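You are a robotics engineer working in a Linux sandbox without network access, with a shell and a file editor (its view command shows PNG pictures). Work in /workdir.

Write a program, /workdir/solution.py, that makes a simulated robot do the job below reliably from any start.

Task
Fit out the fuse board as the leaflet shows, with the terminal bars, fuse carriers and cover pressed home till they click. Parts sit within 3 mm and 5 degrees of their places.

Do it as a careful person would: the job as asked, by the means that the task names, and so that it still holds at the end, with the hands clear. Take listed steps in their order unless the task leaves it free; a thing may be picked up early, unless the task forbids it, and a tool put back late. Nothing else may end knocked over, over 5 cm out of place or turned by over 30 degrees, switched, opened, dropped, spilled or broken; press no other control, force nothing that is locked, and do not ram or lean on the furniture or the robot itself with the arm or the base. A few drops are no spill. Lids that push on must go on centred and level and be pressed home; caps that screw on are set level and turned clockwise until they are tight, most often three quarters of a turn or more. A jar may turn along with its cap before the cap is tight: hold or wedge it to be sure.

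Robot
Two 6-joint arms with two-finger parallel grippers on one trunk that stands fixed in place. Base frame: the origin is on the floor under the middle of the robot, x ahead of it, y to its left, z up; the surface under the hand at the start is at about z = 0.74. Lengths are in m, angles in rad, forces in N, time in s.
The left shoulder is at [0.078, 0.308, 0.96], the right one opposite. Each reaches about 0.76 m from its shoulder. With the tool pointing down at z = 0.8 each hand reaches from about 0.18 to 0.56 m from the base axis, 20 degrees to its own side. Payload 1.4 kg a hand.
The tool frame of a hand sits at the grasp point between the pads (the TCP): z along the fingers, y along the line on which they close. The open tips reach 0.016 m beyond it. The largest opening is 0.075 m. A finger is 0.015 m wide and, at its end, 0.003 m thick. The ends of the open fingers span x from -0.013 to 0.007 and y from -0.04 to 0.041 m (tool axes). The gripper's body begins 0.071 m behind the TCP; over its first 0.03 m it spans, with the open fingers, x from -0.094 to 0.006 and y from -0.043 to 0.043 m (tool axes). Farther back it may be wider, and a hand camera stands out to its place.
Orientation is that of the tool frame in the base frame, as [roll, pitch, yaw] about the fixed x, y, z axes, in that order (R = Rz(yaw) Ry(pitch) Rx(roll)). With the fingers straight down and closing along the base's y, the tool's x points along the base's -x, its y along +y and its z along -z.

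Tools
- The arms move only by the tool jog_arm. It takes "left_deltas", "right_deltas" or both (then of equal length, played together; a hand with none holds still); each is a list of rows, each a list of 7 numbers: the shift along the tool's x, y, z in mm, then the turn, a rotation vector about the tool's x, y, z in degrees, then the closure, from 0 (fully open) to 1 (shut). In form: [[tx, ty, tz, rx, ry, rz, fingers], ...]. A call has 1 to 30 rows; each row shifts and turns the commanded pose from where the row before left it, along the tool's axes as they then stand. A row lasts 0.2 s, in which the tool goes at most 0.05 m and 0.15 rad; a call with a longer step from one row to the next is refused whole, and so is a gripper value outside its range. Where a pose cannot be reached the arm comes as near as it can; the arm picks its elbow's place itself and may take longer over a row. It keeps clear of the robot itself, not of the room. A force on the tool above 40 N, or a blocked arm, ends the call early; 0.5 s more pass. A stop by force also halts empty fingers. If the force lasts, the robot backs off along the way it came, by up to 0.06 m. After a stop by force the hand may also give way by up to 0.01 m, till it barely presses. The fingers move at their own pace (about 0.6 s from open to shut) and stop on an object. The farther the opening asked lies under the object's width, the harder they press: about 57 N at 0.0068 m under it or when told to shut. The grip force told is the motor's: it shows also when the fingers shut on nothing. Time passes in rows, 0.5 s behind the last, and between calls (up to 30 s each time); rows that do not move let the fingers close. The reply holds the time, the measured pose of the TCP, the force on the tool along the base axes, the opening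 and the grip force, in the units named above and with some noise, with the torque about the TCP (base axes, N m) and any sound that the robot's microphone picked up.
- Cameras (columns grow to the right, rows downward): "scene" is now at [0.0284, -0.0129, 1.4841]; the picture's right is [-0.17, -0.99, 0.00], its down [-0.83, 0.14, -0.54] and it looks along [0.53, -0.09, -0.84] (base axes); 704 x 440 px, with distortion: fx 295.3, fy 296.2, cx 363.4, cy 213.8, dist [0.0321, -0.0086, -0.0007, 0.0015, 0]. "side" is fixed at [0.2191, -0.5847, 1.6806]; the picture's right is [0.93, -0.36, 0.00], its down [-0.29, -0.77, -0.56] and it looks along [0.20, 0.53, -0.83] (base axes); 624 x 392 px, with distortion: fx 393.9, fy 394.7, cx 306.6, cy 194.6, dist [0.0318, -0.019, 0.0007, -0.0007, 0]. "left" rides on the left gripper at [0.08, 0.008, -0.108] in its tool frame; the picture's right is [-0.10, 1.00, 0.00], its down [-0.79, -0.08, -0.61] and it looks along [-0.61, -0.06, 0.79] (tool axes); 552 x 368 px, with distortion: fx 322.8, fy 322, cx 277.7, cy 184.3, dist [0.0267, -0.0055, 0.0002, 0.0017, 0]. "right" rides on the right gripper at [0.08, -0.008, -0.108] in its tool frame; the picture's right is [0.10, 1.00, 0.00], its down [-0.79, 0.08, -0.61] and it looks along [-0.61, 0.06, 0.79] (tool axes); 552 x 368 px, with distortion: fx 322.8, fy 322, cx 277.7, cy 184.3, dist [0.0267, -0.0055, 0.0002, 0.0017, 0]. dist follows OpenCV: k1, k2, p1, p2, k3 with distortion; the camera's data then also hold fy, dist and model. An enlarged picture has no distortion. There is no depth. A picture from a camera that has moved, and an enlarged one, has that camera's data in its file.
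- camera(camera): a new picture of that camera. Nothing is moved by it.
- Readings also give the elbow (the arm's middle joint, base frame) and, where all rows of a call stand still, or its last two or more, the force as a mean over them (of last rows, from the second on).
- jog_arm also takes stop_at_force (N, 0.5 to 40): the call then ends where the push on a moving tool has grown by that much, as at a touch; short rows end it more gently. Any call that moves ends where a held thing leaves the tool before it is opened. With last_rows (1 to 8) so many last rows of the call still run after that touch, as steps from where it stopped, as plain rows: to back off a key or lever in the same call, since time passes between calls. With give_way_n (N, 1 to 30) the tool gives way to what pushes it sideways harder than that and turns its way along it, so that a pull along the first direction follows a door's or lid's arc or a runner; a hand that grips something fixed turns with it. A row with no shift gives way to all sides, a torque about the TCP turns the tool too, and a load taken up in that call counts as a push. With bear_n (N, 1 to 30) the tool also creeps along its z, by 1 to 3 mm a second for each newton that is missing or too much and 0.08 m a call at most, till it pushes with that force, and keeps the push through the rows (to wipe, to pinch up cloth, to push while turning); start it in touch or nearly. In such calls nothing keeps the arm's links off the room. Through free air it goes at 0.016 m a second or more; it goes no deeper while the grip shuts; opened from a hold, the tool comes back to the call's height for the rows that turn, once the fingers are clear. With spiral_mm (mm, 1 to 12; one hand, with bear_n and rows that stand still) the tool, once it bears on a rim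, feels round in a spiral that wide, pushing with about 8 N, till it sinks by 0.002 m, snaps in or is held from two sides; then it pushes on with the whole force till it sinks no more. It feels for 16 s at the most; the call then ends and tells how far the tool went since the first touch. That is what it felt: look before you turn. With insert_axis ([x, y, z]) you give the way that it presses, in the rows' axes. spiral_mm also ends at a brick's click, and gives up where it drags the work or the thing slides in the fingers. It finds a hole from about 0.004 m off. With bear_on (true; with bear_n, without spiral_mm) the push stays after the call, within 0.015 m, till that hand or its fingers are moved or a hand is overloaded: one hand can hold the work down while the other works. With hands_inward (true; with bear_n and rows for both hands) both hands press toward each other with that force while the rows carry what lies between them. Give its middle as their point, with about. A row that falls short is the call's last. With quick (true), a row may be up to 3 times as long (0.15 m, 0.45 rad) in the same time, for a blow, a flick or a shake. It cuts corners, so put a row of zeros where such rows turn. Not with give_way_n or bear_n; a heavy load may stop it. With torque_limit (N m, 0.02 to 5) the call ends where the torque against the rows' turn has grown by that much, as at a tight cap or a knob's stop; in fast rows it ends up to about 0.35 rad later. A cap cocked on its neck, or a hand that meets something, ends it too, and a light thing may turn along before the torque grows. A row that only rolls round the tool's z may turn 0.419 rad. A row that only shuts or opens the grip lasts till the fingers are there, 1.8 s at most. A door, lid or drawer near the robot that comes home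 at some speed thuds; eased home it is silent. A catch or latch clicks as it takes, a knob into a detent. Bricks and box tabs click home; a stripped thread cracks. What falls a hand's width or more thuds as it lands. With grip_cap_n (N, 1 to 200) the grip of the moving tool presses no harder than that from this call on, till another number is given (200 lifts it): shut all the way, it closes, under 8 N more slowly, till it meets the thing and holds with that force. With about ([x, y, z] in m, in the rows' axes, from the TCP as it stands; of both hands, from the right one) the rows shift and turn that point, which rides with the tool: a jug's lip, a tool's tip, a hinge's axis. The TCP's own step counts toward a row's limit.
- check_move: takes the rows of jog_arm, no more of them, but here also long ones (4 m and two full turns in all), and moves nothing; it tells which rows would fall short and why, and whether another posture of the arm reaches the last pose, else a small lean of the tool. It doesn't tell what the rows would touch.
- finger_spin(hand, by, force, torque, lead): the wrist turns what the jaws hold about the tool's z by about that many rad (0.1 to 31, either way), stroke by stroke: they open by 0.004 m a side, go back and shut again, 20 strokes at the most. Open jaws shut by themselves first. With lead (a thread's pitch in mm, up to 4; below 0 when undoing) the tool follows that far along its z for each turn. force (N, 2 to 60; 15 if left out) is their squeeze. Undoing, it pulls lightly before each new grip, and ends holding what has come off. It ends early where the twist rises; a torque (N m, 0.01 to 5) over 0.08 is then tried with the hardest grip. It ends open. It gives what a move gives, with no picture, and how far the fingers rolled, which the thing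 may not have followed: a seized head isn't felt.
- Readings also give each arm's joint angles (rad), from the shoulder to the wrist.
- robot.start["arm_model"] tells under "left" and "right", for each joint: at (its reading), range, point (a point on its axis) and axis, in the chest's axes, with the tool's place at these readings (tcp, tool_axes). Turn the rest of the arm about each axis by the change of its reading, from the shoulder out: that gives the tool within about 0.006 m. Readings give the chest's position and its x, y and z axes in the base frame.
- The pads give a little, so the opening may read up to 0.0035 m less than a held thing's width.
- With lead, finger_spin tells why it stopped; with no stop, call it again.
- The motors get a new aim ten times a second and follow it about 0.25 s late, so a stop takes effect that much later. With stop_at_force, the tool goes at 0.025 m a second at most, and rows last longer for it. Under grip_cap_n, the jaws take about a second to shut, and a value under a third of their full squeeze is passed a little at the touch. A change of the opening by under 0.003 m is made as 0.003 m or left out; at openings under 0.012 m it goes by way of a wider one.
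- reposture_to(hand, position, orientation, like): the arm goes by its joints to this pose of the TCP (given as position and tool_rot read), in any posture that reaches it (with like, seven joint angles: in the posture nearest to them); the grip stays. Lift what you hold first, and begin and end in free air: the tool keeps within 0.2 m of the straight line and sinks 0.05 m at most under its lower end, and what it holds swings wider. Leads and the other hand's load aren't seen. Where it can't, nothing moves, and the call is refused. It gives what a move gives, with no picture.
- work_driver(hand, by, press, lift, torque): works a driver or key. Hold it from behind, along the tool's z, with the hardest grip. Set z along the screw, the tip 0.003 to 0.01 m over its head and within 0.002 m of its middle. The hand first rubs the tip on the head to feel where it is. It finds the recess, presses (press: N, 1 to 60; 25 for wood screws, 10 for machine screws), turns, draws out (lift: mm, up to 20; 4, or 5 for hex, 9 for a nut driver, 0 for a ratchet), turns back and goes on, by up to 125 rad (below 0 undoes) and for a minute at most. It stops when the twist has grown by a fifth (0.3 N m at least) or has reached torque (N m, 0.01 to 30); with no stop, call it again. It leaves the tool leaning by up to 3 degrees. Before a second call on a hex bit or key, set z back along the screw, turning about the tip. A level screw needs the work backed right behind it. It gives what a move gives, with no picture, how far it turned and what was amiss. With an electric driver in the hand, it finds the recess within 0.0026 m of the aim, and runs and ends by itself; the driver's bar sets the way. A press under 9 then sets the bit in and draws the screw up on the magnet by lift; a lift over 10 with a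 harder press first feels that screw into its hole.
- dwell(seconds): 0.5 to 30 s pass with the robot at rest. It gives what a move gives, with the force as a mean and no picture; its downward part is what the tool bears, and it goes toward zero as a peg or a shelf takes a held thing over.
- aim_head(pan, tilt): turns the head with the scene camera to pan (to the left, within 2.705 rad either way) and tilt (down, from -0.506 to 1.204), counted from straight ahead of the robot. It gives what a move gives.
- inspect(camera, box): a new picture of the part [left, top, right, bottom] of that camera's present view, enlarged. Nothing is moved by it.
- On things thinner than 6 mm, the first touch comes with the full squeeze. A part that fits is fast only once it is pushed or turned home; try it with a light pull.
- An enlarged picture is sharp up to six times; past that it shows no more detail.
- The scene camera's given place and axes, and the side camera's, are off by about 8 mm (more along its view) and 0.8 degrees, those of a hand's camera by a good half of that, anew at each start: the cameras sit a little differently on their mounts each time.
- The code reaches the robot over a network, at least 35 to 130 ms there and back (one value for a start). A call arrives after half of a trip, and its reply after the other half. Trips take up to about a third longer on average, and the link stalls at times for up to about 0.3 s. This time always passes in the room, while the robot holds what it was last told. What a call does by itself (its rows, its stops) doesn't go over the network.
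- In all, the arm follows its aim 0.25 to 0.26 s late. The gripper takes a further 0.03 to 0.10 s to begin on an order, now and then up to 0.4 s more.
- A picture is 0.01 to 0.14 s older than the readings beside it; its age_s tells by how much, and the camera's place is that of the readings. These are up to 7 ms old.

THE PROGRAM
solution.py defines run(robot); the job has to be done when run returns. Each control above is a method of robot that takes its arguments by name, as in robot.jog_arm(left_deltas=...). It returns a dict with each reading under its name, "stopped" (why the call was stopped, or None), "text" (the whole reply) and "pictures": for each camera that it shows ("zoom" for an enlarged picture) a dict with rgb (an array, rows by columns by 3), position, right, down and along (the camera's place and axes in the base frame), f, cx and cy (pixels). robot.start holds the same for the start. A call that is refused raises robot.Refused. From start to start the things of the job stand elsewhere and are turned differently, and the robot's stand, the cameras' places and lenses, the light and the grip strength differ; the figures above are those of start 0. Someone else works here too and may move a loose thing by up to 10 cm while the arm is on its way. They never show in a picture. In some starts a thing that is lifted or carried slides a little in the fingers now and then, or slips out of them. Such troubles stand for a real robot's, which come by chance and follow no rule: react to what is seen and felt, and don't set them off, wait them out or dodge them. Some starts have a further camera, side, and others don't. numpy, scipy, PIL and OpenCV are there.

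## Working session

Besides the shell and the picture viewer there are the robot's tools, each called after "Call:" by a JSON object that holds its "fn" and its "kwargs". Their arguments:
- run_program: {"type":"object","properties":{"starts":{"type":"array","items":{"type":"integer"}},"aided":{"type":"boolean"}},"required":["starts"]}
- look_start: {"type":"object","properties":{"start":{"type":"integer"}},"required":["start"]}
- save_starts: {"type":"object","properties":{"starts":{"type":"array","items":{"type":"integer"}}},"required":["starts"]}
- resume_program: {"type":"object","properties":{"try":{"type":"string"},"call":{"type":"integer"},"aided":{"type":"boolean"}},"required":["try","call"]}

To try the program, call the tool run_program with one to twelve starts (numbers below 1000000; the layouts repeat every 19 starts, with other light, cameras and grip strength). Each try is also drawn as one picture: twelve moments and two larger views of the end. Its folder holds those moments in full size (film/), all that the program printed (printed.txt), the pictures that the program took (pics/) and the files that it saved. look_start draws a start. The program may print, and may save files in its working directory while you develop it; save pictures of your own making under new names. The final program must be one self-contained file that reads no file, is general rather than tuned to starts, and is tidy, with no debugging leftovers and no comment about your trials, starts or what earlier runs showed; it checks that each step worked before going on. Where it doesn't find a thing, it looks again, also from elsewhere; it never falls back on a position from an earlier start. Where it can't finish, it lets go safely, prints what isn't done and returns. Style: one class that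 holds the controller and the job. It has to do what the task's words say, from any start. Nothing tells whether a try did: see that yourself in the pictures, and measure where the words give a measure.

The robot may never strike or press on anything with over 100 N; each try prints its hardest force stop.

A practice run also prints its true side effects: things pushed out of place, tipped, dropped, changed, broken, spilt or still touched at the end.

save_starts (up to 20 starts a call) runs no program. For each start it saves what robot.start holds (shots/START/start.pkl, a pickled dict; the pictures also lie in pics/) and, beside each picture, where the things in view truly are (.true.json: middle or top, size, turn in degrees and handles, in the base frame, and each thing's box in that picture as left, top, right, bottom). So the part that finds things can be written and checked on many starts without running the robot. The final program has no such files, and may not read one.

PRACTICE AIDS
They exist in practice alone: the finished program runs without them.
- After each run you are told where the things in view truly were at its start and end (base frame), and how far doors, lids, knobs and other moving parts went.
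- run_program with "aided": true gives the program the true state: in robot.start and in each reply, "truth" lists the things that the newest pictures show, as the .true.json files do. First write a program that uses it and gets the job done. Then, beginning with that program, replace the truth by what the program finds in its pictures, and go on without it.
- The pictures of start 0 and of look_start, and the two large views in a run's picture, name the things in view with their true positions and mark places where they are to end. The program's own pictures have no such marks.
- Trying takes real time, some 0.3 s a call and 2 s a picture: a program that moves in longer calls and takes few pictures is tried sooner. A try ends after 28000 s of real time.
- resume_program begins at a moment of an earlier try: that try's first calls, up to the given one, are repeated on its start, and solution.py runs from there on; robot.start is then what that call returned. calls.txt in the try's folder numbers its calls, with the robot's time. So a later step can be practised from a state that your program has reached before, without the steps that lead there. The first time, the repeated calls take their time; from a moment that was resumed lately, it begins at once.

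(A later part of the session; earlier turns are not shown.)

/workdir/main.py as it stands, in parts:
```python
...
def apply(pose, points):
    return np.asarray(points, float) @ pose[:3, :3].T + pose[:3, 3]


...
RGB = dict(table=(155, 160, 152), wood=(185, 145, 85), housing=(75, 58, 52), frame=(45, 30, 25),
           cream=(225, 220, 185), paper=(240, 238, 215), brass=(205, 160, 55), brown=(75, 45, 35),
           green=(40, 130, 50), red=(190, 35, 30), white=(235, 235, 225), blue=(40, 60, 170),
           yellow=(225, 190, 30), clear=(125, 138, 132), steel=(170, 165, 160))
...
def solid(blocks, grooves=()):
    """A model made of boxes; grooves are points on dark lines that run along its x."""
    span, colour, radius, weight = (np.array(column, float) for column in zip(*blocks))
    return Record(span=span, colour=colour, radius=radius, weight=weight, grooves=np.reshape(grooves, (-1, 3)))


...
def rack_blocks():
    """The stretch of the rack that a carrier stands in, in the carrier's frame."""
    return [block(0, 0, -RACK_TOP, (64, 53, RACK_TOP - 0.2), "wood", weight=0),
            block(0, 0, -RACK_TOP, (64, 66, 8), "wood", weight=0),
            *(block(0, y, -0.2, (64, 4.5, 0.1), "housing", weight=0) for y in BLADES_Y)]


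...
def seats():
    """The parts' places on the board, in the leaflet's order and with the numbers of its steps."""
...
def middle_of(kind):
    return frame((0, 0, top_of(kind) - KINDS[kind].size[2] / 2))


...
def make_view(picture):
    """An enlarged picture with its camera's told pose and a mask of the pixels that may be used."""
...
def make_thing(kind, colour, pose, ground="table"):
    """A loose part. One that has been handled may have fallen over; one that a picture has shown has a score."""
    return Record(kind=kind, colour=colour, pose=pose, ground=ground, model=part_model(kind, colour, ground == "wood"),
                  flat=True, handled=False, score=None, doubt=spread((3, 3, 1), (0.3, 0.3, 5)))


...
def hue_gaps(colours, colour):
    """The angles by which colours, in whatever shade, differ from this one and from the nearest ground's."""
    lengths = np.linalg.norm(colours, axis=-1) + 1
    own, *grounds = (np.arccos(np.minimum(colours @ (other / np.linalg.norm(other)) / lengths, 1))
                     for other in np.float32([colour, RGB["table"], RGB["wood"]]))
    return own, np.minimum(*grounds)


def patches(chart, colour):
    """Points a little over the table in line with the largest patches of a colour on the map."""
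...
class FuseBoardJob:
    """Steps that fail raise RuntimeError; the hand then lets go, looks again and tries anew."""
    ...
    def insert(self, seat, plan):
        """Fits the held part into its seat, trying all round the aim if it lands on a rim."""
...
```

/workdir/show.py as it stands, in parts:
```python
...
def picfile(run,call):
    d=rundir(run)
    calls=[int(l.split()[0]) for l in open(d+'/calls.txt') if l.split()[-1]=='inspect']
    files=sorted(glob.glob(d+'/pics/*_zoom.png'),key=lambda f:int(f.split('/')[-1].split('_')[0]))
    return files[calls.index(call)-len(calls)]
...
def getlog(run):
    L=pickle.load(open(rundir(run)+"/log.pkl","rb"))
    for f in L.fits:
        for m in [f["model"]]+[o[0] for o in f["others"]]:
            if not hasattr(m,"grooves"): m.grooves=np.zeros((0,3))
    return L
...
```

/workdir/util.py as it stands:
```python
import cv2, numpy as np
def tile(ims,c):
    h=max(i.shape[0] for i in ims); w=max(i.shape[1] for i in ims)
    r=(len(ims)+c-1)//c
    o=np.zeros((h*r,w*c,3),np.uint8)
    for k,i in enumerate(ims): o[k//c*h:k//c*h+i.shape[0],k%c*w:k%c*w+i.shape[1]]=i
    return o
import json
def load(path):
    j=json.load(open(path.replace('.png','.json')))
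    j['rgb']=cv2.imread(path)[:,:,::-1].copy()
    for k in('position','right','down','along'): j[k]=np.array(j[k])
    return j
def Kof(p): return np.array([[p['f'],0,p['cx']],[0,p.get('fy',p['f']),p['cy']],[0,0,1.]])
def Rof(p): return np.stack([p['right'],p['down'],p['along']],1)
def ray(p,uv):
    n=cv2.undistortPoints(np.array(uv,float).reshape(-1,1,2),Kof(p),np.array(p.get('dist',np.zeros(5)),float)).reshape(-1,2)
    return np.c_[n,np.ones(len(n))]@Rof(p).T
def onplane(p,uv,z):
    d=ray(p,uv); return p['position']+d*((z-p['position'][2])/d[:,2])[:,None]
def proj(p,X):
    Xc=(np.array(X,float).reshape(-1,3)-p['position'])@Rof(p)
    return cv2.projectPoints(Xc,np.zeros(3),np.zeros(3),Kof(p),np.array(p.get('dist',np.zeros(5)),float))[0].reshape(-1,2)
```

```bash
cd /workdir; cat tmp/pp.sh tmp/plans.py; cat resume.py build.py n.sh; cat tmp/s_drop.py; cat show.py
```

```text
cd /workdir; export OMP_NUM_THREADS=1 OPENBLAS_NUM_THREADS=1
python3 tmp/plans.py 0 1 2 3 4 5 6 7 8 $@ > tmp/p1.txt & python3 tmp/plans.py 9 10 11 12 13 14 15 16 17 18 $@ > tmp/p2.txt; wait; cat tmp/p1.txt tmp/p2.txt
import sys; sys.path.insert(0,'/workdir')
import main; from main import *
import pickle,time
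main.note=lambda *a:None
np.set_printoptions(precision=0,suppress=True,linewidth=200)
lay=pickle.load(open('/workdir/tmp/lay2.pkl','rb'))
def setup(s):
    job=FuseBoardJob.__new__(FuseBoardJob); vars(job).update(pickle.loads(lay[s])); job.seats=seats(); job.pressed=None; job.mirages=[]
    for a in job.arms: a.failures=[]; a.goal=None
    job.loose=[make_thing(t.kind,t.colour,t.pose,t.ground) for t in job.loose]
    if s==18: job.loose.append(make_thing('carrier','red',frame((533,-384,764))@spin(z=93),'wood'))
    job.doubted=set(); job.rack=[(solid(rack_blocks()),t.pose) for t in job.loose if t.ground=='wood']
    return job
def desc(p):
    t=getattr(p,'take',p); g=t.grip; return f'{p.arm.name[0]} {getattr(p,"lean",0)} r{np.degrees(np.arcsin(abs(g[2,1]))):.0f} s{getattr(t,"skew",0)} room{joints_for(p.arm,p.thing.pose@g)[1]:.0f} c{p.cost:.0f}'
if __name__=='__main__':
  kinds=[a for a in sys.argv[1:] if not a.isdigit()] or list(KINDS)
  for s in [int(a) for a in sys.argv[1:] if a.isdigit()]:
    job=setup(s); o=[]
    def put_down(arm): p=job.last; o.append(f'[relay {p.thing.pose[:2,3]} {desc(p)} to {p.spot[:2,3]} {heading(p.spot):.0f}]'); p.thing.pose=p.spot; job.loose.append(p.thing)
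    def drag(p): o.append(f'[DRAG {p.thing.pose[:2,3]} {desc(p)} by {p.shift[:2]}]'); p.thing.pose=frame(p.shift)@p.thing.pose
    def pick(p): job.loose=[t for t in job.loose if t is not p.thing]; job.working=p.arm; job.last=p; p.arm.held=Record(pose=np.eye(4)); return True
    def insert(seat,p): seat.filled=True; o.append(f'{p.arm.name[0]}{p.lean}/{p.cost:.0f}'+(f' r{p.take.roll} s{p.take.skew} t{np.degrees(np.arcsin(p.turned[2,0])):.0f}' if seat.kind=='bar' else ''))
    job.put_down,job.drag,job.pick,job.insert=put_down,drag,pick,insert
    t=time.time()
    for seat in job.seats:
        if seat.kind not in kinds:
            seat.filled=True; job.loose.remove([t for t in job.loose if (t.kind,t.colour)==(seat.kind,seat.colour)][0]) if 0 else None
            job.loose=[t for t in job.loose if t.kind!=seat.kind]; continue
        try: job.fill(seat)
        except RuntimeError as e: o.append(f'FAIL {e};')
    print(s,*o,f't={time.time()-t:.0f}',flush=True)
"""python3 resume.py RUN CALL [RUN CALL ...] [extra files] -> solution.py that goes on from those checkpoints (chosen by the clock)"""
import sys,subprocess,base64,zlib
from show import getlog,rundir
args=[a for a in sys.argv[1:] if not a.endswith('.py')]
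subprocess.run(['python3','build.py',*[a for a in sys.argv[1:] if a.endswith('.py')]])
out={}
for run,call in zip(args[::2],map(int,args[1::2])):
    L=getlog(run); assert call in L.states, sorted(L.states)
    out[[r['clock'] for n,_,_,r in L.calls if n==call][0]]=(call,base64.b64encode(zlib.compress(L.states[call]))); print(rundir(run),call)
open('solution.py','a').write(f"\nRESUME = {out!r}\n")
import sys,glob,re
src=''.join(open(f).read() for f in sorted(glob.glob('/workdir/src/[a-f]_*.py')))
open('/workdir/main.py','w').write(src)
if 'final' in sys.argv: out=''.join(l for l in src.splitlines(True) if not l.rstrip().endswith('#DEV'))
else: out=src+'\n'+open('/workdir/src/dev.py').read()+''.join(open(f).read() for f in sys.argv[1:])
open('/workdir/solution.py','w').write(out)
#!/bin/bash
# n.sh RUN [from-call] [to-call] : notes without tracebacks (RUN may be 026_start20)
grep -v "^ *File\|^    \+[^ 0-9]\|^Trace" $(ls -d runs/$1* | head -1)/notes.txt | awk -v f=${2:-0} -v t=${3:-99999} '($1+0>=f && $1+0<=t) || $1+0==0' | sed 's/; the commanded pose is now the measured one//; s/(the readings are from after the stop)//; s/the force on the tool passed its limit/FORCE/' | cut -c1-170

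def script(job):
    rng = np.random.default_rng(int(abs(job.arms[0].read[0, 3] * 100)))
    job.prepare()
    real = job.robot
    class Dropper:
        Refused = real.Refused; count = None
        def __getattr__(s, name): return getattr(real, name)
        def jog_arm(s, **k):
            (key, rows), = k.items()
            if s.count is not None and len(rows) > 6:
                arm = job.working; arm.closure = float(1 - (arm.opening + 5) / 75)
                rows = rows[:s.count + 5]
                for row in rows[s.count:]: row[6] = arm.closure
                s.count = None
                reply = real.jog_arm(**{key: rows}); job.take_readings(reply); job.hold_still(arm, reply); raise RuntimeError('dropped')
            return real.jog_arm(**k)
    job.robot = Dropper()
    order = [0, 1, 2, 4, 5, 7, 9, 10, 11, 12, 13, 14, 15, 16, 17]
    dropped = []
    for n in order:
        seat = job.seats[n]; shape = KINDS[seat.kind]
        things = [t for t in job.loose if (t.kind, t.colour) == (seat.kind, seat.colour)]
        try:
            hands = job.hands(-35, 52) if seat.kind == 'bar' else job.ways_to_set(things[0], job.board @ seat.pose, job.hands(*shape.leans), shape.tilts)
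            ways = [(w.cost + 0.3 * abs(h[1]), i, h, w) for i, t in enumerate(things) for h, w in job.ways_to_take(t, t.pose, hands).items()]
            if not ways: note('no way', seat.name); continue
            _, i, h, w = min(ways, key=lambda w: w[0]); arm = job.arms[h[0]]
            plan = Record(thing=things[i], arm=arm, lean=h[1], take=w, spot=None)
            if not job.pick(plan): continue
            job.robot.count = int(rng.integers(0, 5))
            note('== drop', seat.name, things[i].pose[:2, 3], h, job.robot.count)
            job.travel(arm, drawn_back(arm, raised(job.board @ seat.pose @ inverse(arm.held.pose), 40), 9))
        except RuntimeError as e:
            note('  ', e, job.working.pose[:3, 3]); job.working.held = None; job.robot.count = None
            job.set_fingers(job.working, 40)
    for arm in job.arms: job.park(arm)
    for y in (-340, 0, 340): job.zoom_on(job.head, (290, 810), (y - 240, y + 240))
    job.send(job.arms[0], still=1); checkpoint(job); note('checkpoint')
"""python3 show.py RUN call[,call..] [cols] [crop x0,y0,x1,y1] [zoom] [nofit] -> tmp/a.png with the fits drawn"""
import sys,pickle,glob
from main import *
from util import load,tile
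def rundir(r): return sorted(glob.glob(f'/workdir/runs/{r}*'))[0]
def picfile(run,call):
    d=rundir(run)
    calls=[int(l.split()[0]) for l in open(d+'/calls.txt') if l.split()[-1]=='inspect']
    files=sorted(glob.glob(d+'/pics/*_zoom.png'),key=lambda f:int(f.split('/')[-1].split('_')[0]))
    return files[calls.index(call)-len(calls)]
def getview(run,f):
    p=load(picfile(run,f['call'])); v=make_view(p); v.raw=p['rgb']; v.free=cv2.imdecode(f['free'],0); return v
def getlog(run):
    L=pickle.load(open(rundir(run)+"/log.pkl","rb"))
    for f in L.fits:
        for m in [f["model"]]+[o[0] for o in f["others"]]:
            if not hasattr(m,"grooves"): m.grooves=np.zeros((0,3))
    return L
def draw(im,v,model,pose,others,zoom,col):
    o=outline(v,model,pose,others,True)
    for (u,w),c in zip(project(v,apply(pose,o.points)),o.crease):
        u,w=int(round((u+.5)*zoom-.5)),int(round((w+.5)*zoom-.5))
        if 0<=u<im.shape[1] and 0<=w<im.shape[0]: cv2.circle(im,(u,w),int(zoom>1.4),(255,255,0) if c else col,-1)
if __name__=='__main__':
    run=sys.argv[1]; L=getlog(run); ims=[]; zoom=float(sys.argv[5]) if len(sys.argv)>5 else 1
    for c in map(int,sys.argv[2].split(',')):
        im=cv2.resize(cv2.imread(picfile(run,c)),None,fx=zoom,fy=zoom,interpolation=cv2.INTER_CUBIC)
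        im=(255*(im/255.)**.7).astype(np.uint8)
        for f in L.fits:
            if f['call']==c and 'nofit' not in sys.argv: draw(im,getview(run,f),f['model'],f['fit'].pose,f['others'],zoom,(255,0,255) if len(f['model'].span)>10 else (0,255,0))
        if len(sys.argv)>4 and ',' in sys.argv[4]:
            x0,y0,x1,y1=[int(int(x)*zoom) for x in sys.argv[4].split(',')]; im=im[y0:y1,x0:x1].copy()
        cv2.putText(im,str(c),(3,14),0,.5,(255,255,255)); ims.append(im)
    cv2.imwrite('/workdir/tmp/a.png',tile(ims,int(sys.argv[3]) if len(sys.argv)>3 else 3))
```

```bash
cd /workdir; python3 resume.py 042_start97 100; sed -i 's/        except RuntimeError as e: o.append/        except RuntimeError as e: o.append/' tmp/plans.py; sed -i 's/job.put_down,job.drag,job.pick,job.insert=put_down,drag,pick,insert/job.put_down,job.drag,job.pick,job.insert,job.survey=put_down,drag,pick,insert,lambda:None/' tmp/plans.py; timeout 560 bash tmp/pp.sh bar cover 2>&1 | cut -c1-330
```

```text
/workdir/runs/042_start97 100
0 [relay [ 642. -402.] r -10 r14 s0 room20 c97 to [ 360. -120.] -45] l-15/46 r0 s0 t8 [relay [ 677. -191.] r 44 r0 s-50 room24 c129 to [ 360. -120.] 45] r-30/44 r0 s0 t-8 [relay [750. 300.] l 56 r0 s0 room20 c65 to [470. 300.] 45] l25/10 t=13
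1 [relay [ 634. -231.] r -10 r14 s0 room22 c81 to [360. -60.] -45] l-25/33 r0 s0 t2 [DRAG [ 774. -260.] r 0 r58 s0 room9 c700 by [-120.    1.]] [relay [ 654. -258.] r 0 r20 s0 room16 c115 to [ 405. -120.] 0] r-30/47 r0 s0 t-8 l30/22 t=11
2 [relay [ 595. -272.] r 0 r8 s0 room18 c86 to [360. -60.] -45] l-20/47 r0 s0 t8 [relay [ 646. -367.] r 0 r20 s0 room18 c131 to [ 360. -120.] 0] r-30/63 r0 s0 t-10 [relay [668. 345.] l 40 r0 s0 room25 c53 to [470. 360.] -90] l25/10 t=14
3 [relay [ 609. -401.] r 25 r0 s0 room22 c95 to [360. -60.] -45] l-25/62 r0 s0 t12 [relay [ 614. -252.] r 0 r8 s0 room24 c78 to [ 405. -120.] 0] r-30/36 r0 s0 t-6 [relay [738. 318.] l 56 r0 s0 room19 c63 to [360. 120.] -90] l30/12 t=13
4 [relay [ 682. -205.] r 25 r20 s0 room22 c115 to [405. -60.] -45] l-25/56 r0 s0 t10 [relay [ 701. -386.] r 48 r0 s-35 room16 c128 to [ 405. -120.] 45] r-30/46 r0 s0 t-8 [relay [793. 253.] l 64 r0 s0 room10 c91 to [470. 300.] 45] l25/10 t=16
5 [relay [ 609. -296.] r 25 r0 s0 room25 c61 to [ 360. -120.] -45] l-25/32 r0 s0 t2 [relay [ 695. -209.] r -15 r20 s0 room17 c121 to [ 405. -120.] 0] r-30/47 r0 s0 t-8 l30/23 t=13
6 [relay [ 706. -378.] r 48 r20 s0 room20 c125 to [360. -60.] -45] l-30/48 r0 s0 t6 [relay [ 668. -157.] r 44 r0 s-50 room14 c159 to [ 405. -120.] 0] r-25/51 r0 s0 t-10 [relay [719. 298.] l 52 r0 s0 room23 c61 to [470. 300.] 45] l25/10 t=15
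7 [relay [ 686. -211.] r 30 r20 s0 room14 c118 to [360. -60.] -45] l-25/39 r0 s0 t4 [DRAG [ 749. -360.] r 0 r50 s0 room27 c664 by [-89.  14.]] [relay [ 660. -346.] r 0 r20 s0 room24 c98 to [ 405. -120.] 0] r-30/35 r0 s0 t-4 l25/22 t=12
8 [relay [ 663. -260.] r 0 r20 s0 room22 c109 to [360. -60.] -45] l-25/55 r0 s0 t10 [DRAG [ 752. -274.] r 0 r46 s0 room18 c679 by [-75.   7.]] [relay [ 677. -267.] r 0 r20 s0 room12 c120 to [ 405. -120.] 0] r-30/42 r0 s0 t-6 [relay [648. 352.] l 35 r0 s0 room26 c51 to [360. 120.] -90] l30/12 t=13
9 [relay [ 648. -162.] r 40 r8 s0 room19 c100 to [360. -60.] -45] l-25/49 r0 s0 t8 [relay [ 716. -341.] r 48 r0 s-50 room18 c134 to [ 360. -120.] 0] r-25/42 r0 s0 t-8 [relay [682. 306.] l 40 r0 s0 room22 c53 to [360. 120.] -90] l25/10 t=14
10 [relay [ 650. -311.] r 0 r14 s0 room16 c101 to [360. -60.] -45] l-25/49 r0 s0 t8 [relay [ 679. -169.] r 48 r0 s-20 room22 c118 to [ 360. -120.] 45] r-30/52 r0 s0 t-4 [relay [670. 364.] l 40 r0 s0 room34 c52 to [360. 120.] -90] l25/10 t=11
11 [relay [ 551. -277.] r 10 r0 s0 room28 c71 to [ 360. -120.] -45] l-25/51 r0 s0 t8 [relay [ 645. -399.] r 40 r0 s0 room22 c101 to [ 360. -120.] 45] r-30/52 r0 s0 t-10 [relay [669. 264.] l 35 r0 s0 room21 c52 to [470. 240.] 0] l25/10 t=15
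12 [relay [ 568. -286.] r 0 r0 s0 room26 c71 to [360. -60.] -45] l-20/49 r0 s0 t8 r-30/60 r0 s0 t-8 [relay [750. 318.] l 60 r0 s0 room26 c66 to [470. 300.] 45] l25/10 t=8
13 [relay [ 588. -249.] r 0 r8 s0 room23 c75 to [360. -60.] -45] l-20/41 r0 s0 t6 r-25/54 r0 s0 t-8 [relay [676. 312.] l 40 r0 s0 room24 c54 to [470. 300.] 0] l25/10 t=9
14 [relay [ 651. -232.] r 0 r20 s0 room22 c109 to [360. -60.] -45] l-20/56 r0 s0 t10 [relay [ 649. -392.] r 35 r14 s0 room20 c110 to [ 405. -120.] 0] r-30/42 r0 s0 t-6 [relay [709. 282.] l 52 r0 s0 room20 c63 to [470. 300.] 45] l25/11 t=20
15 [relay [ 565. -288.] r 0 r0 s0 room25 c79 to [360. -60.] -45] l-15/57 r0 s0 t12 [relay [ 674. -399.] r 48 r0 s20 room26 c115 to [360. -60.] 45] r-25/46 r0 s0 t-8 [relay [708. 301.] l 52 r0 s0 room26 c63 to [470. 300.] 45] l30/12 t=13
16 [relay [ 722. -251.] r 48 r0 s50 room18 c116 to [360. -60.] -45] l-30/35 r0 s0 t2 [DRAG [ 756. -354.] r 0 r58 s0 room13 c687 by [-87.  23.]] [relay [ 669. -331.] r 30 r20 s0 room16 c128 to [ 405. -120.] 0] r-30/50 r0 s0 t-8 [relay [676. 352.] l 35 r0 s0 room25 c49 to [470. 360.] -90] l20/8 t=13
17 [relay [ 665. -257.] r -15 r20 s0 room17 c106 to [ 360. -120.] -45] l-15/42 r0 s0 t6 [relay [ 707. -358.] r 48 r14 s20 room19 c146 to [ 360. -120.] 45] r-30/56 r0 s0 t-10 [relay [665. 344.] l 35 r0 s0 room22 c51 to [470. 360.] -90] l25/10 t=12
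18 [relay [ 682. -173.] r 44 r20 s0 room24 c115 to [360. -60.] -45] l-25/45 r0 s0 t6 [relay [ 704. -346.] r 48 r0 s50 room16 c168 to [ 360. -120.] 0] r-25/55 r0 s0 t-10 l30/41 t=9
```

```bash
cd /workdir; tail -c 300 solution.py | cut -c1-100; grep -c "RESUME = {" solution.py; ls runs | tail -5
```

```text
CoEDs+XvvVIG9/ZIbaLxW4Jc1+miYz69JEvXrFawvmJOKtnZCzTHVJEl8coN2Z3XMXc23z1EJvK7gHZ9KZ27C+3zh/TZ7ZgaOP15
1
041_start94
042_start95
042_start96
042_start97
042_start98
```

Call:
{"fn": "resume_program", "kwargs": {"try": "042_start97", "call": 100}}

```text
start 97: the program ran to its end; ended at 1813 s after 826 calls; force stops 0; side effects: none; picture: runs/043_start97/film.png
truly, at the start (base frame, m): green fuse shield middle [0.406, 0.278, 0.747], turned -82.0 degrees; red fuse shield middle [0.56, 0.331, 0.747], turned -93.0 degrees; white fuse shield middle [0.412, 0.402, 0.747], turned -92.0 degrees; blue fuse shield middle [0.402, 0.223, 0.747], turned -88.0 degrees; red fuse shield middle [0.5, 0.285, 0.747], turned -99.0 degrees; yellow fuse shield middle [0.378, 0.341, 0.747], turned -114.0 degrees; white fuse shield middle [0.54, 0.389, 0.747], turned -100.0 degrees; blue fuse shield middle [0.537, 0.22, 0.747], turned -88.0 degrees; green fuse carrier middle [0.388, -0.37, 0.767], turned -111.0 degrees; red fuse carrier middle [0.444, -0.224, 0.767], turned -111.0 degrees; white fuse carrier middle [0.5, -0.302, 0.767], turned -111.0 degrees; blue fuse carrier middle [0.407, -0.321, 0.767], turned -111.0 degrees; red fuse carrier middle [0.462, -0.399, 0.767], turned -111.0 degrees; yellow fuse carrier middle [0.519, -0.254, 0.767], turned -111.0 degrees; white fuse carrier middle [0.426, -0.273, 0.767], turned -111.0 degrees; blue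 fuse carrier middle [0.481, -0.35, 0.767], turned -111.0 degrees
truly, at the end (base frame, m): green fuse shield middle [0.528, 0.128, 0.788], turned -90.0 degrees; red fuse shield middle [0.528, 0.1, 0.788], turned -90.0 degrees; white fuse shield middle [0.528, 0.072, 0.788], turned -90.0 degrees; blue fuse shield middle [0.528, 0.044, 0.788], turned -90.0 degrees; red fuse shield middle [0.528, 0.016, 0.788], turned -90.0 degrees; yellow fuse shield middle [0.528, -0.012, 0.788], turned -90.0 degrees; white fuse shield middle [0.528, -0.04, 0.788], turned -90.0 degrees; blue fuse shield middle [0.528, -0.068, 0.788], turned -90.0 degrees; green fuse carrier middle [0.528, 0.129, 0.796], turned -90.0 degrees; red fuse carrier middle [0.528, 0.1, 0.796], turned -90.0 degrees; white fuse carrier middle [0.528, -0.039, 0.796], turned -90.0 degrees; blue fuse carrier middle [0.528, 0.045, 0.796], turned -90.0 degrees; red fuse carrier middle [0.528, 0.017, 0.796], turned -90.0 degrees; yellow fuse carrier middle [0.528, -0.011, 0.797], turned -90.0 degrees; white fuse carrier middle [0.528, 0.073, 0.797], turned -90.0 degrees; blue fuse carrier middle [0.528, -0.067, 0.796], turned -90.0 degrees
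terminal bar 2: the right arm was stopped: stopped in row 3 (right hand): the held thing left the tool; the commanded pose is now the measured one
terminal bar 2: the terminal bar 2 is not in
terminal bar 2: the brass bar is not where it was
terminal bar 2: the brass bar is not where it was
The fuse board is fitted out.
```

```bash
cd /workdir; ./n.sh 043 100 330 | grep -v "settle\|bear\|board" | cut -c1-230
```

```text
 101   215 checkpoint
 101   215 == move [643.0 -377.4 740.0] [0.0 0.0 1.0] right (0, -20, 0) 26.00 127.92 to [360.0 -120.0 740.0] [0.0 0.0 1.0] [0.3 0.0 -0.9] [0.0 0.0 -1.0]
 108   236 loose 0.73 0.98 [1.3 -0.3 -1.4 -0.7 -0.1 -0.1]
 110   239 loose 0.68 0.71 [0.3 0.0 -0.1 -0.0 0.1 0.0]
 115   250 gripped [-1.6 0.8 -1.6] 9.20
 123   266 eased [0.8 0.4 2.1]
 125   270 == terminal bar 2 right -30 0 0 24.00 61.67 tilt -10.00
 127   272 loose 0.62 0.97 [-0.2 0.1 2.6 -0.4 -0.0 0.8]
 129   276 loose 0.54 1.00 [-0.4 0.5 -0.1 0.1 -0.0 0.1]
 131   282 gripped [-0.8 -0.4 1.1] 9.20
 133   286 TEXT stopped in row 3 (right hand): the held thing left the tool
 134   287 mishap the right arm was stopped: stopped in row 3 (right hand): the held thing left the tool
 135   289 MISHAP the terminal bar 2 is not in
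 142   300 stock 17 [('bar', 'brass')]
 143   300 examined bar brass [344.8 -122.0 760.0] 0.57 True | 0.48 t89 | 0.48 t91 | -0.95 t0 | -0.27 t180
 143   300   fallen 0.57 True [351.1 -122.5 745.0] [1.0 0.0 0.0] 16.31
 143   300 survey 18
 144   315 checkpoint
 144   315 == move [357.8 -120.5 745.0] [1.0 0.0 0.0] right (2, 0, 300) 28.00 75.25 to [366.1 -123.5 780.0] [0.0 1.0 0.0] [0.1 -0.5 -0.9] [0.4 0.7 -0.5]
 148   329 loose 0.67 0.80 [1.4 -1.5 1.6 -0.2 -0.0 -0.3]
 150   331 loose 0.59 0.81 [0.4 0.7 0.2 -0.0 0.0 0.2]
 152   336 gripped [-0.2 0.3 0.3] 14.30
 160   353 eased [-2.8 -1.5 -3.4]
 167   366 stock 17 [('bar', 'brass')]
 168   366 examined bar brass [370.4 -127.9 760.0] 0.33 True | -0.06 t89 | -0.40 t91 | -0.41 t90 | -0.34 t90
 168   366   fallen 0.33 True [357.0 -122.4 780.0] [0.0 -1.0 0.0] -120.86
 168   366 survey 18
 168   366 == move [351.0 -118.8 780.0] [0.0 -1.0 0.0] right (2, 180, 180) 28.00 50.00 to [366.1 -116.5 780.0] [0.0 -1.0 0.0] [0.0 0.0 -1.0] [0.0 -0.0 -1.0]
 172   391 loose 0.71 0.93 [0.2 -1.8 -0.5 0.1 0.1 1.1]
 174   393 loose 0.60 0.76 [0.1 -0.0 0.1 0.1 0.0 0.3]
 177   402 gripped [-0.8 -0.4 -1.1] 14.30
 183   414 eased [-1.3 0.1 -1.1]
 190   425 stock 17 [('bar', 'brass')]
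 190   425 survey 17
 193   445 stock 17 [('bar', 'brass')]
 194   445 examined bar brass [364.4 -146.2 760.0] 0.28 True | -0.12 t90 | -0.60 t90 | -0.28 t90 | -0.39 t90
 194   445   fallen 0.28 True [366.4 -158.4 780.0] [0.0 1.0 0.0] -132.92
 194   445 == terminal bar 2 right -30 0 0 24.00 101.67 tilt -10.00
 198   456 loose 0.52 0.16 [-15.6 -2.9 1.9 0.0 0.2 1.1]
 198   456 MISHAP the brass bar is not where it was
 204   464 stock 17 [('bar', 'brass')]
 204   464 survey 17
 207   484 stock 17 [('bar', 'brass')]
 208   484 examined bar brass [364.5 -146.4 760.0] 0.29 True | -0.45 t90 | -0.11 t90 | -0.28 t90 | -0.31 t90
 208   484   fallen 0.29 True [368.6 -160.0 780.0] [0.0 1.0 0.0] -126.00
 209   488 checkpoint
 209   488 == terminal bar 2 right -30 0 0 24.00 141.67 tilt -10.00
 212   496 loose 0.33 0.38 [-2.5 -2.1 -3.4 -0.1 -0.2 -0.8]
 212   496 MISHAP the brass bar is not where it was
 218   503 stock 17 [('bar', 'brass')]
 219   503 examined bar brass [386.1 -131.8 760.0] 0.36 True | 0.34 t91 | 0.67 t89 | -0.21 t90 | -0.36 t90
 219   503   fallen 0.36 True [358.7 -121.9 780.0] [0.0 -1.0 0.0] 122.28
 219   503 survey 18
 220   519 checkpoint
 220   519 == terminal bar 2 right -30 0 0 24.00 133.12 tilt -10.00
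 223   527 loose 0.73 0.92 [-1.0 0.9 -1.7 -0.0 -0.0 -0.4]
 225   529 loose 0.68 0.85 [0.3 0.3 -0.0 -0.0 -0.1 -0.1]
 227   536 gripped [-0.8 0.1 0.2] 9.50
 233   549 held 0.69 0.83 [-0.1 -1.4 -1.3 0.5 -0.1 -0.4]
 233   549 held 0.70 0.83 [-0.1 -1.1 -1.6 1.8 -0.1 -0.7]
 235   553 held 0.74 0.83 [-0.2 -1.4 -1.2 0.7 -0.1 0.1]
 235   553 held 0.74 0.88 [-0.2 -1.1 -1.6 1.7 -0.2 0.1]
 235   553 off [-0.5 0.3 15.4]
 238   561 eased [0.1 0.5 2.5]
 242   566 seated 0.76 0.76 [0.2 -0.0 2.6 -0.1 -0.5 0.1]
 243   567 checkpoint
 243   567 == push terminal bar 2 right False 0 [-9.2 -34.2 -29.1] 16.91
 247   577 seated 0.71 0.93 [-1.2 -0.0 2.8 -0.1 -1.3 -0.0]
 252   588 down [0.4 0.3 2.4]
 254   592 TEXT heard: snap
 259   598 seated 0.70 0.94 [-1.0 -0.1 1.7 -0.4 -1.8 -0.4]
 260   600 checkpoint
 260   600 == green shield of way 1 left 10 0 0 36.00 13.50 tilt 0.00
 265   613 loose 0.77 0.98 [-0.3 0.7 -2.0 -0.1 -0.0 -0.4]
 270   621 loose 0.79 1.00 [-0.4 -0.1 -0.3 -0.2 -0.1 0.1]
 274   628 gripped [0.7 0.5 0.6] 21.10
 282   641 held 0.88 0.98 [0.0 -0.4 0.3 -0.8 0.1 -0.4]
 282   641 held 0.86 0.98 [0.0 -0.4 0.4 -0.9 0.1 -0.4]
 288   651 held 0.86 0.94 [-0.0 -0.3 0.3 -0.8 0.1 -0.3]
 288   651 held 0.88 0.94 [-0.0 -0.4 0.3 -0.9 0.0 -0.3]
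 288   651 off [1.5 0.2 15.8]
 296   666 eased [1.4 0.8 0.2]
 299   670 seated 0.88 1.00 [-0.4 0.2 -0.6 0.1 0.1 -0.0]
 300   672 checkpoint
 300   672 == red shield of way 2 left 15 0 0 36.00 18.76 tilt 0.00
 303   676 loose 0.83 0.89 [2.6 0.2 -2.6 -0.2 -0.1 -0.1]
 309   685 loose 0.85 1.00 [-2.4 -0.4 -0.2 -0.3 -0.1 -0.2]
 314   695 gripped [-0.5 0.9 -2.2] 21.10
 323   709 held 0.90 0.98 [-0.1 -0.0 0.2 -1.2 0.2 -0.1]
 323   709 held 0.91 0.98 [-0.1 -0.1 0.2 -1.3 0.3 -0.1]
 326   714 held 0.90 0.98 [0.0 -0.0 0.2 -1.3 0.1 -0.2]
 326   714 held 0.90 0.93 [0.0 -0.1 0.2 -1.3 0.1 -0.2]
 326   714 off [-0.7 1.0 10.3]
```

View /workdir/runs/043_start97/film.png

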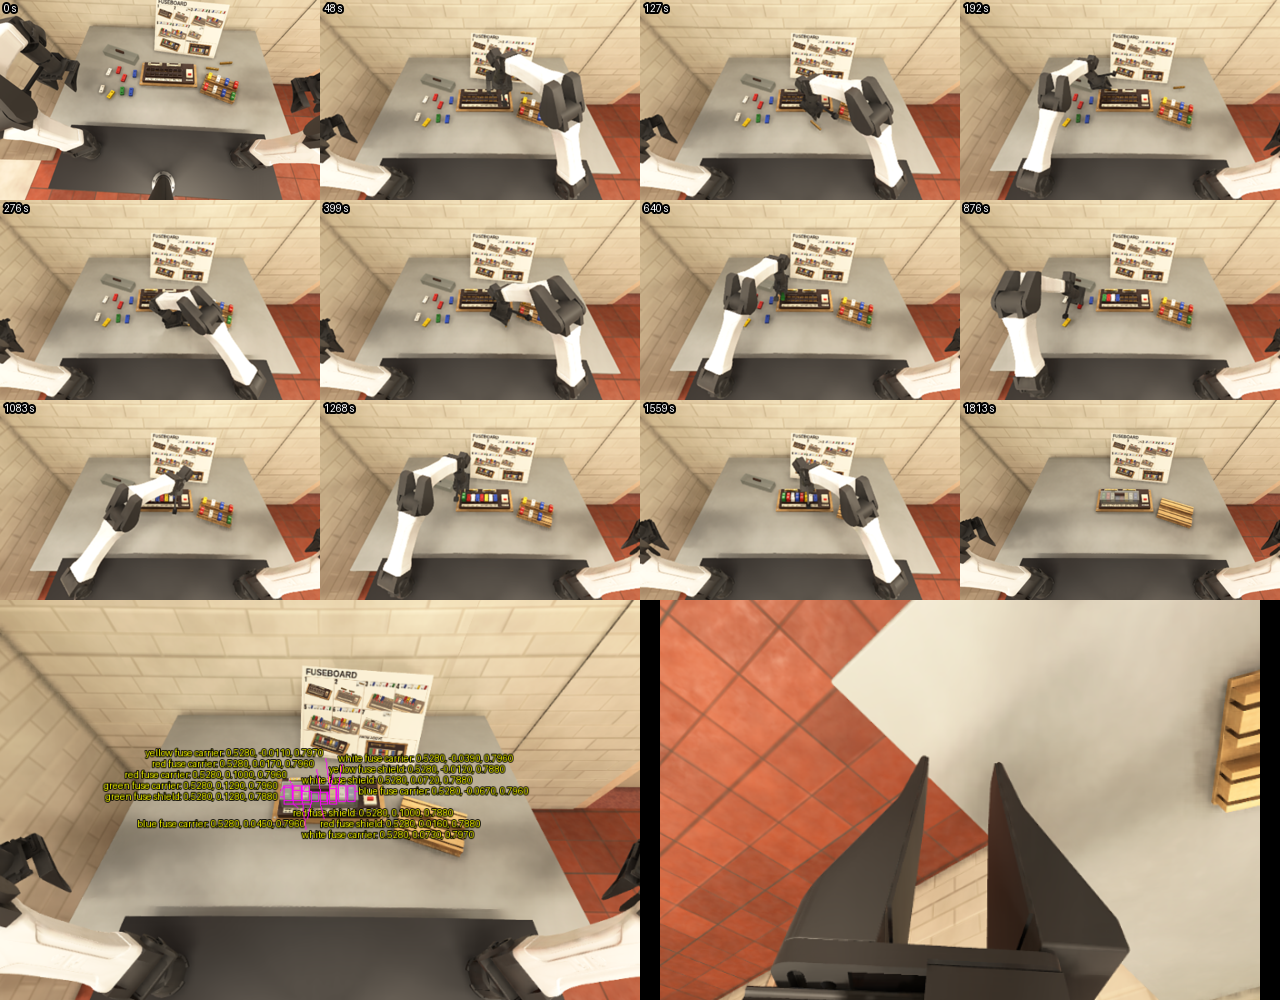

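```bash
cd /workdir; python3 show.py 043 143,168,194,208,219,172,198,212,223 3 x 0.8; python3 -c "
from PIL import Image; print(Image.open('/workdir/tmp/a.png').size)"
```

```text
(1689, 1062)
```

View /workdir/tmp/a.png

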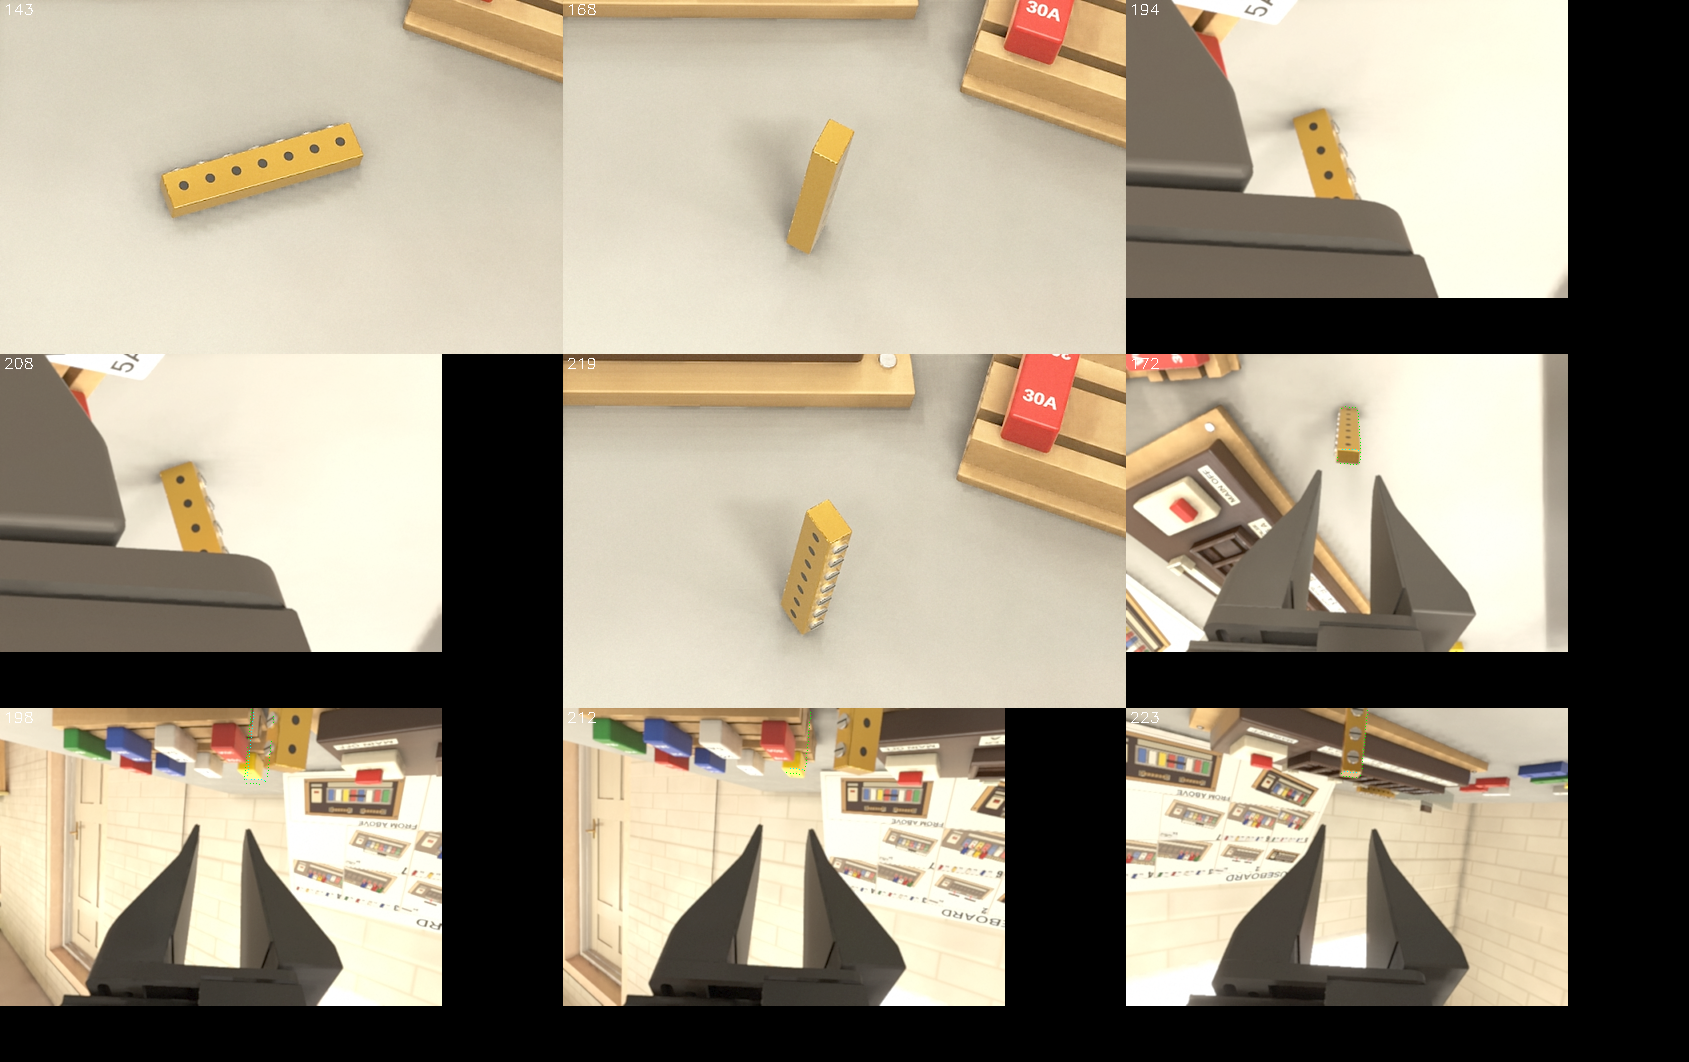

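```bash
cd /workdir; cat > tmp/t_patch.py <<'E'
import sys; sys.path.insert(0,'/workdir')
import main; from main import *
from show import *
main.note=lambda *a:print(*a)
np.set_printoptions(precision=1,suppress=True,linewidth=200)
run=sys.argv[1]; L=getlog(run); st=int(sys.argv[2]); colour=sys.argv[3]
job=FuseBoardJob.__new__(FuseBoardJob); vars(job).update(pickle.loads(L.states[st]))
job.loose=[t for t in job.loose if not t.handled]; job.mirages=[]
ims=[]
for last in map(int,sys.argv[4:]):
    views=[make_view(load(picfile(run,c))) for c in range(last-2,last+1)]
    chart=job.chart(views,job.head,("wood","housing"))
    print(last,patches(chart,colour))
    own,ground=hue_gaps(chart.rgb,RGB[colour])
    m=own<np.minimum(ground,.35)
    sl=(slice(170,280),slice(20,130))
    ims+= [cv2.resize(np.clip(x[sl],0,255).astype(np.uint8),None,fx=4,fy=4,interpolation=0) for x in (chart.rgb[...,::-1],np.dstack([m*255]*3))]
    print(np.median(chart.rgb[sl][(own<.15)[sl]&(ground>.07)[sl]],0))
cv2.imwrite('tmp/a.png',tile(ims,4))
E
python3 tmp/t_patch.py 043 144 brass 142 167 190 218
```

```text
142 [array([ 344.8, -122. ,  760. ])]
[158.8 124.   46.6]
167 [array([ 370.4, -127.9,  760. ])]
[118.1  93.   40.8]
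190 []
[157.2 126.3  45.3]
218 [array([ 386.1, -131.8,  760. ])]
[156.9 124.5  45.1]
```

View /workdir/tmp/a.png

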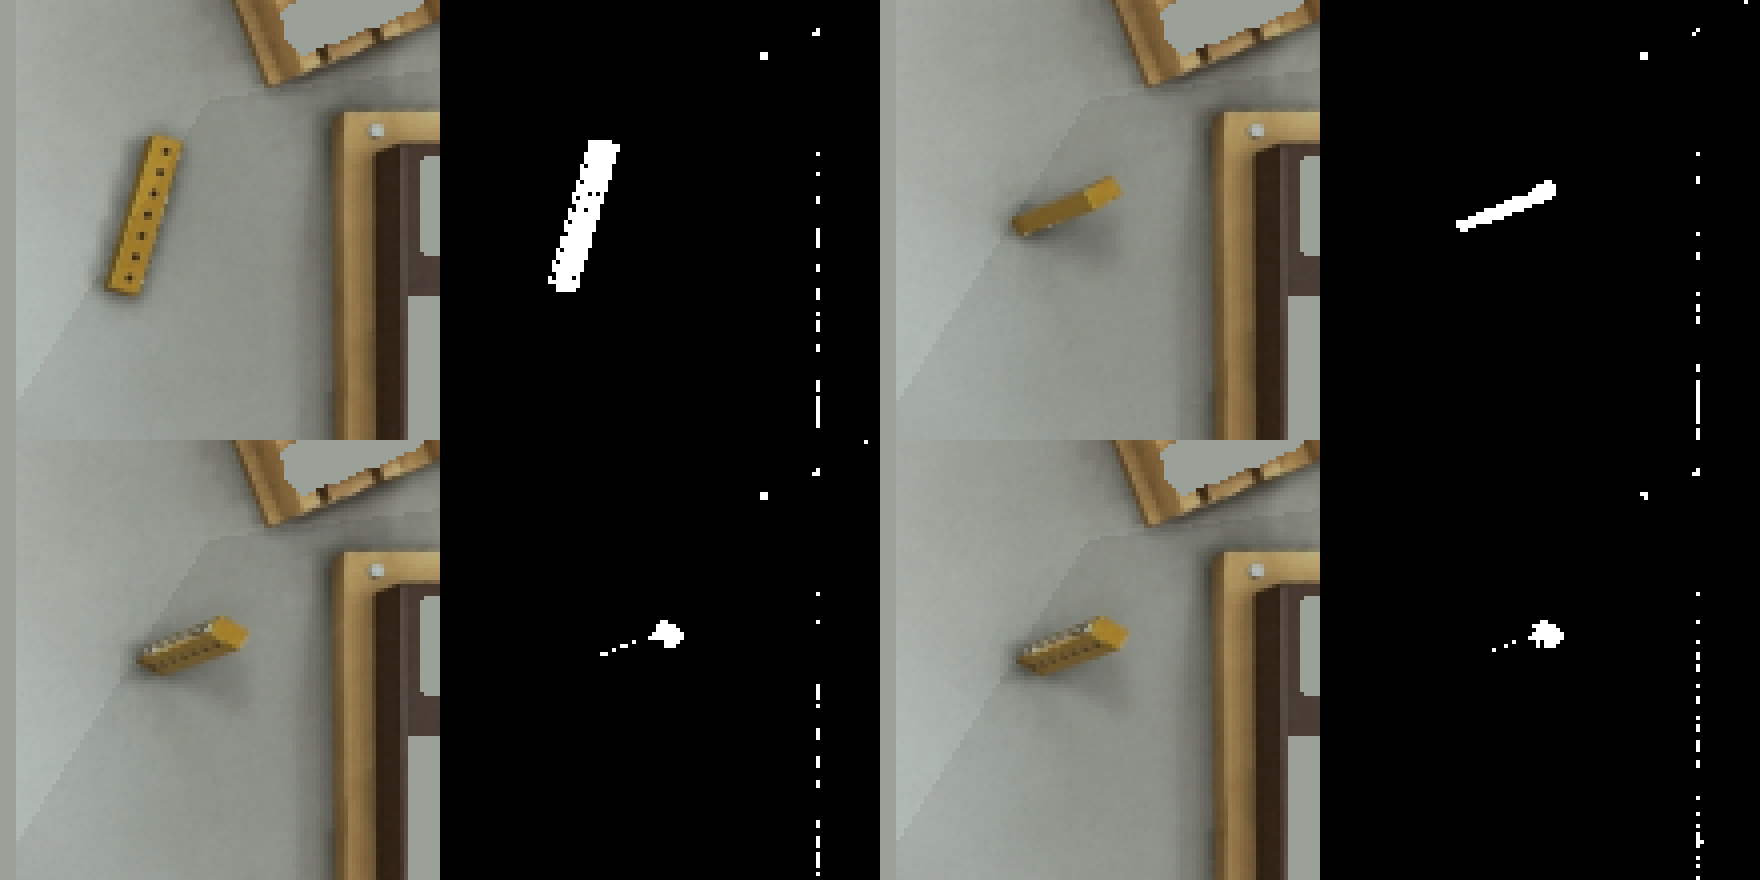

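```bash
cd /workdir; cat > tmp/mk_surveys.py <<'E'
import sys,os; sys.path.insert(0,'/workdir')
from main import *
from show import *
out={}
for d in sorted(glob.glob('/workdir/runs/0*')):
    run=os.path.basename(d)
    if int(run[:3]) not in (27,28,29,31,33,36,42) or not os.path.exists(d+'/log.pkl'): continue
    try:
        L=getlog(run); st=min(L.states)
        if int(run[:3])==36: continue
        s=pickle.loads(L.states[st])
        calls=[int(l.split()[0]) for l in open(d+'/calls.txt') if l.split()[-1]=='inspect']
        c=[int(l.split()[0]) for l in L.lines if ' survey ' in l][0]
        files=[picfile(run,k) for k in (c-2,c-1,c)]
        out[run]=(L.states[st],files); print(run,st,c,len(s['loose']),end=' | ')
    except Exception as e: print(run,'x',repr(e)[:60],end=' | ')
pickle.dump(out,open('tmp/surveys.pkl','wb'))
E
python3 tmp/mk_surveys.py
```

```text
027_start38 38 22 19 | 027_start39 39 22 19 | 027_start40 38 22 19 | 027_start41 38 22 19 | 027_start42 38 22 19 | 027_start43 38 22 19 | 027_start44 38 22 19 | 027_start45 38 22 19 | 027_start46 38 22 19 | 027_start47 38 22 19 | 028_start48 39 22 19 | 028_start49 38 22 19 | 028_start50 38 22 19 | 028_start51 38 22 19 | 028_start52 38 22 19 | 028_start53 38 22 19 | 028_start54 40 24 19 | 028_start55 38 22 19 | 028_start56 38 22 18 | 029_start57 37 22 19 | 029_start58 40 24 19 | 029_start61 37 22 19 | 029_start64 37 22 19 | 029_start66 37 22 19 | 029_start69 37 22 19 | 029_start73 38 22 19 | 029_start75 37 22 19 | 031_start76 37 22 19 | 031_start77 42 26 19 | 031_start78 37 22 19 | 031_start80 37 22 19 | 031_start83 37 22 19 | 031_start84 37 22 19 | 033_start85 39 38 19 | 033_start86 39 38 19 | 033_start87 39 38 19 | 033_start88 39 38 19 | 033_start89 40 39 19 | 033_start90 39 38 19 | 042_start95 39 38 19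 | 042_start96 43 42 19 | 042_start97 39 38 19 | 042_start98 39 38 19 | 
```

```bash
cd /workdir; cat > tmp/t_seeds.py <<'E'
import sys; sys.path.insert(0,'/workdir')
import main; from main import *
from show import *
main.note=lambda *a:None
np.set_printoptions(precision=0,suppress=True,linewidth=200)
S=pickle.load(open('/workdir/tmp/surveys.pkl','rb'))
miss=Counter(); tot=Counter(); false=Counter()
for run,(blob,files) in list(S.items())[int(sys.argv[1])::int(sys.argv[2])]:
    job=FuseBoardJob.__new__(FuseBoardJob); vars(job).update(pickle.loads(blob)); job.seats=seats(); job.mirages=[]
    things=[make_thing(t.kind,t.colour,t.pose,t.ground) for t in job.loose]
    job.rack=[(solid(rack_blocks()),t.pose) for t in things if t.ground=='wood']
    views=[make_view(load(f)) for f in files]; o=[]
    job.loose=things
    chart=job.chart(views,job.head,("wood","housing"))
    for colour in 'brass green red white blue yellow'.split():
        p=patches(chart,colour)
        if p: o.append(f'FALSE {colour} {[q[:2] for q in p]}'); false[colour]+=len(p)
    for pick in (0,1):
        seen=Counter(); gone=[]
        for t in things:
            if t.kind!='cover' and (seen[t.colour,t.kind]==pick): gone.append(t)
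            seen[t.colour,t.kind]+=1
        job.loose=[t for t in things if not any(t is g for g in gone)]
        chart=job.chart(views,job.head,("wood","housing"))
        for t in gone:
            p=patches(chart,t.colour); m=apply(t.pose,middle_of(t.kind)[:3,3])
            d=min([np.linalg.norm((q-m)[:2]) for q in p],default=999); tot[t.kind,t.colour]+=1
            if d>25: o.append(f'miss {t.colour} {t.kind} {m[:2]} {d:.0f}'); miss[t.kind,t.colour]+=1
    if o: print(run,'; '.join(o),flush=True)
print('false',dict(false)); print('miss',{k:f'{miss[k]}/{tot[k]}' for k in tot if miss[k]})
E
export OMP_NUM_THREADS=1; (python3 tmp/t_seeds.py 0 2 > tmp/p1.txt 2>&1 & python3 tmp/t_seeds.py 1 2 > tmp/p2.txt 2>&1; wait); cut -c1-260 tmp/p1.txt tmp/p2.txt
```

```text
Traceback (most recent call last):
  File "/workdir/tmp/t_seeds.py", line 14, in <module>
    chart=job.chart(views,job.head,("wood","housing"))
  File "/workdir/main.py", line 1241, in chart
    for view, (model, pose) in product(views, self.known() + self.mirages):
                                              ~~~~~~~~~~^^
  File "/workdir/main.py", line 1136, in known
    return [(self.board_model(), self.board), self.leaflet, *things]
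                                              ^^^^^^^^^^^^
AttributeError: 'FuseBoardJob' object has no attribute 'leaflet'
Traceback (most recent call last):
  File "/workdir/tmp/t_seeds.py", line 14, in <module>
    chart=job.chart(views,job.head,("wood","housing"))
  File "/workdir/main.py", line 1241, in chart
    for view, (model, pose) in product(views, self.known() + self.mirages):
                                              ~~~~~~~~~~^^
  File "/workdir/main.py", line 1136, in known
    return [(self.board_model(), self.board), self.leaflet, *things]
                                              ^^^^^^^^^^^^
AttributeError: 'FuseBoardJob' object has no attribute 'leaflet'
```

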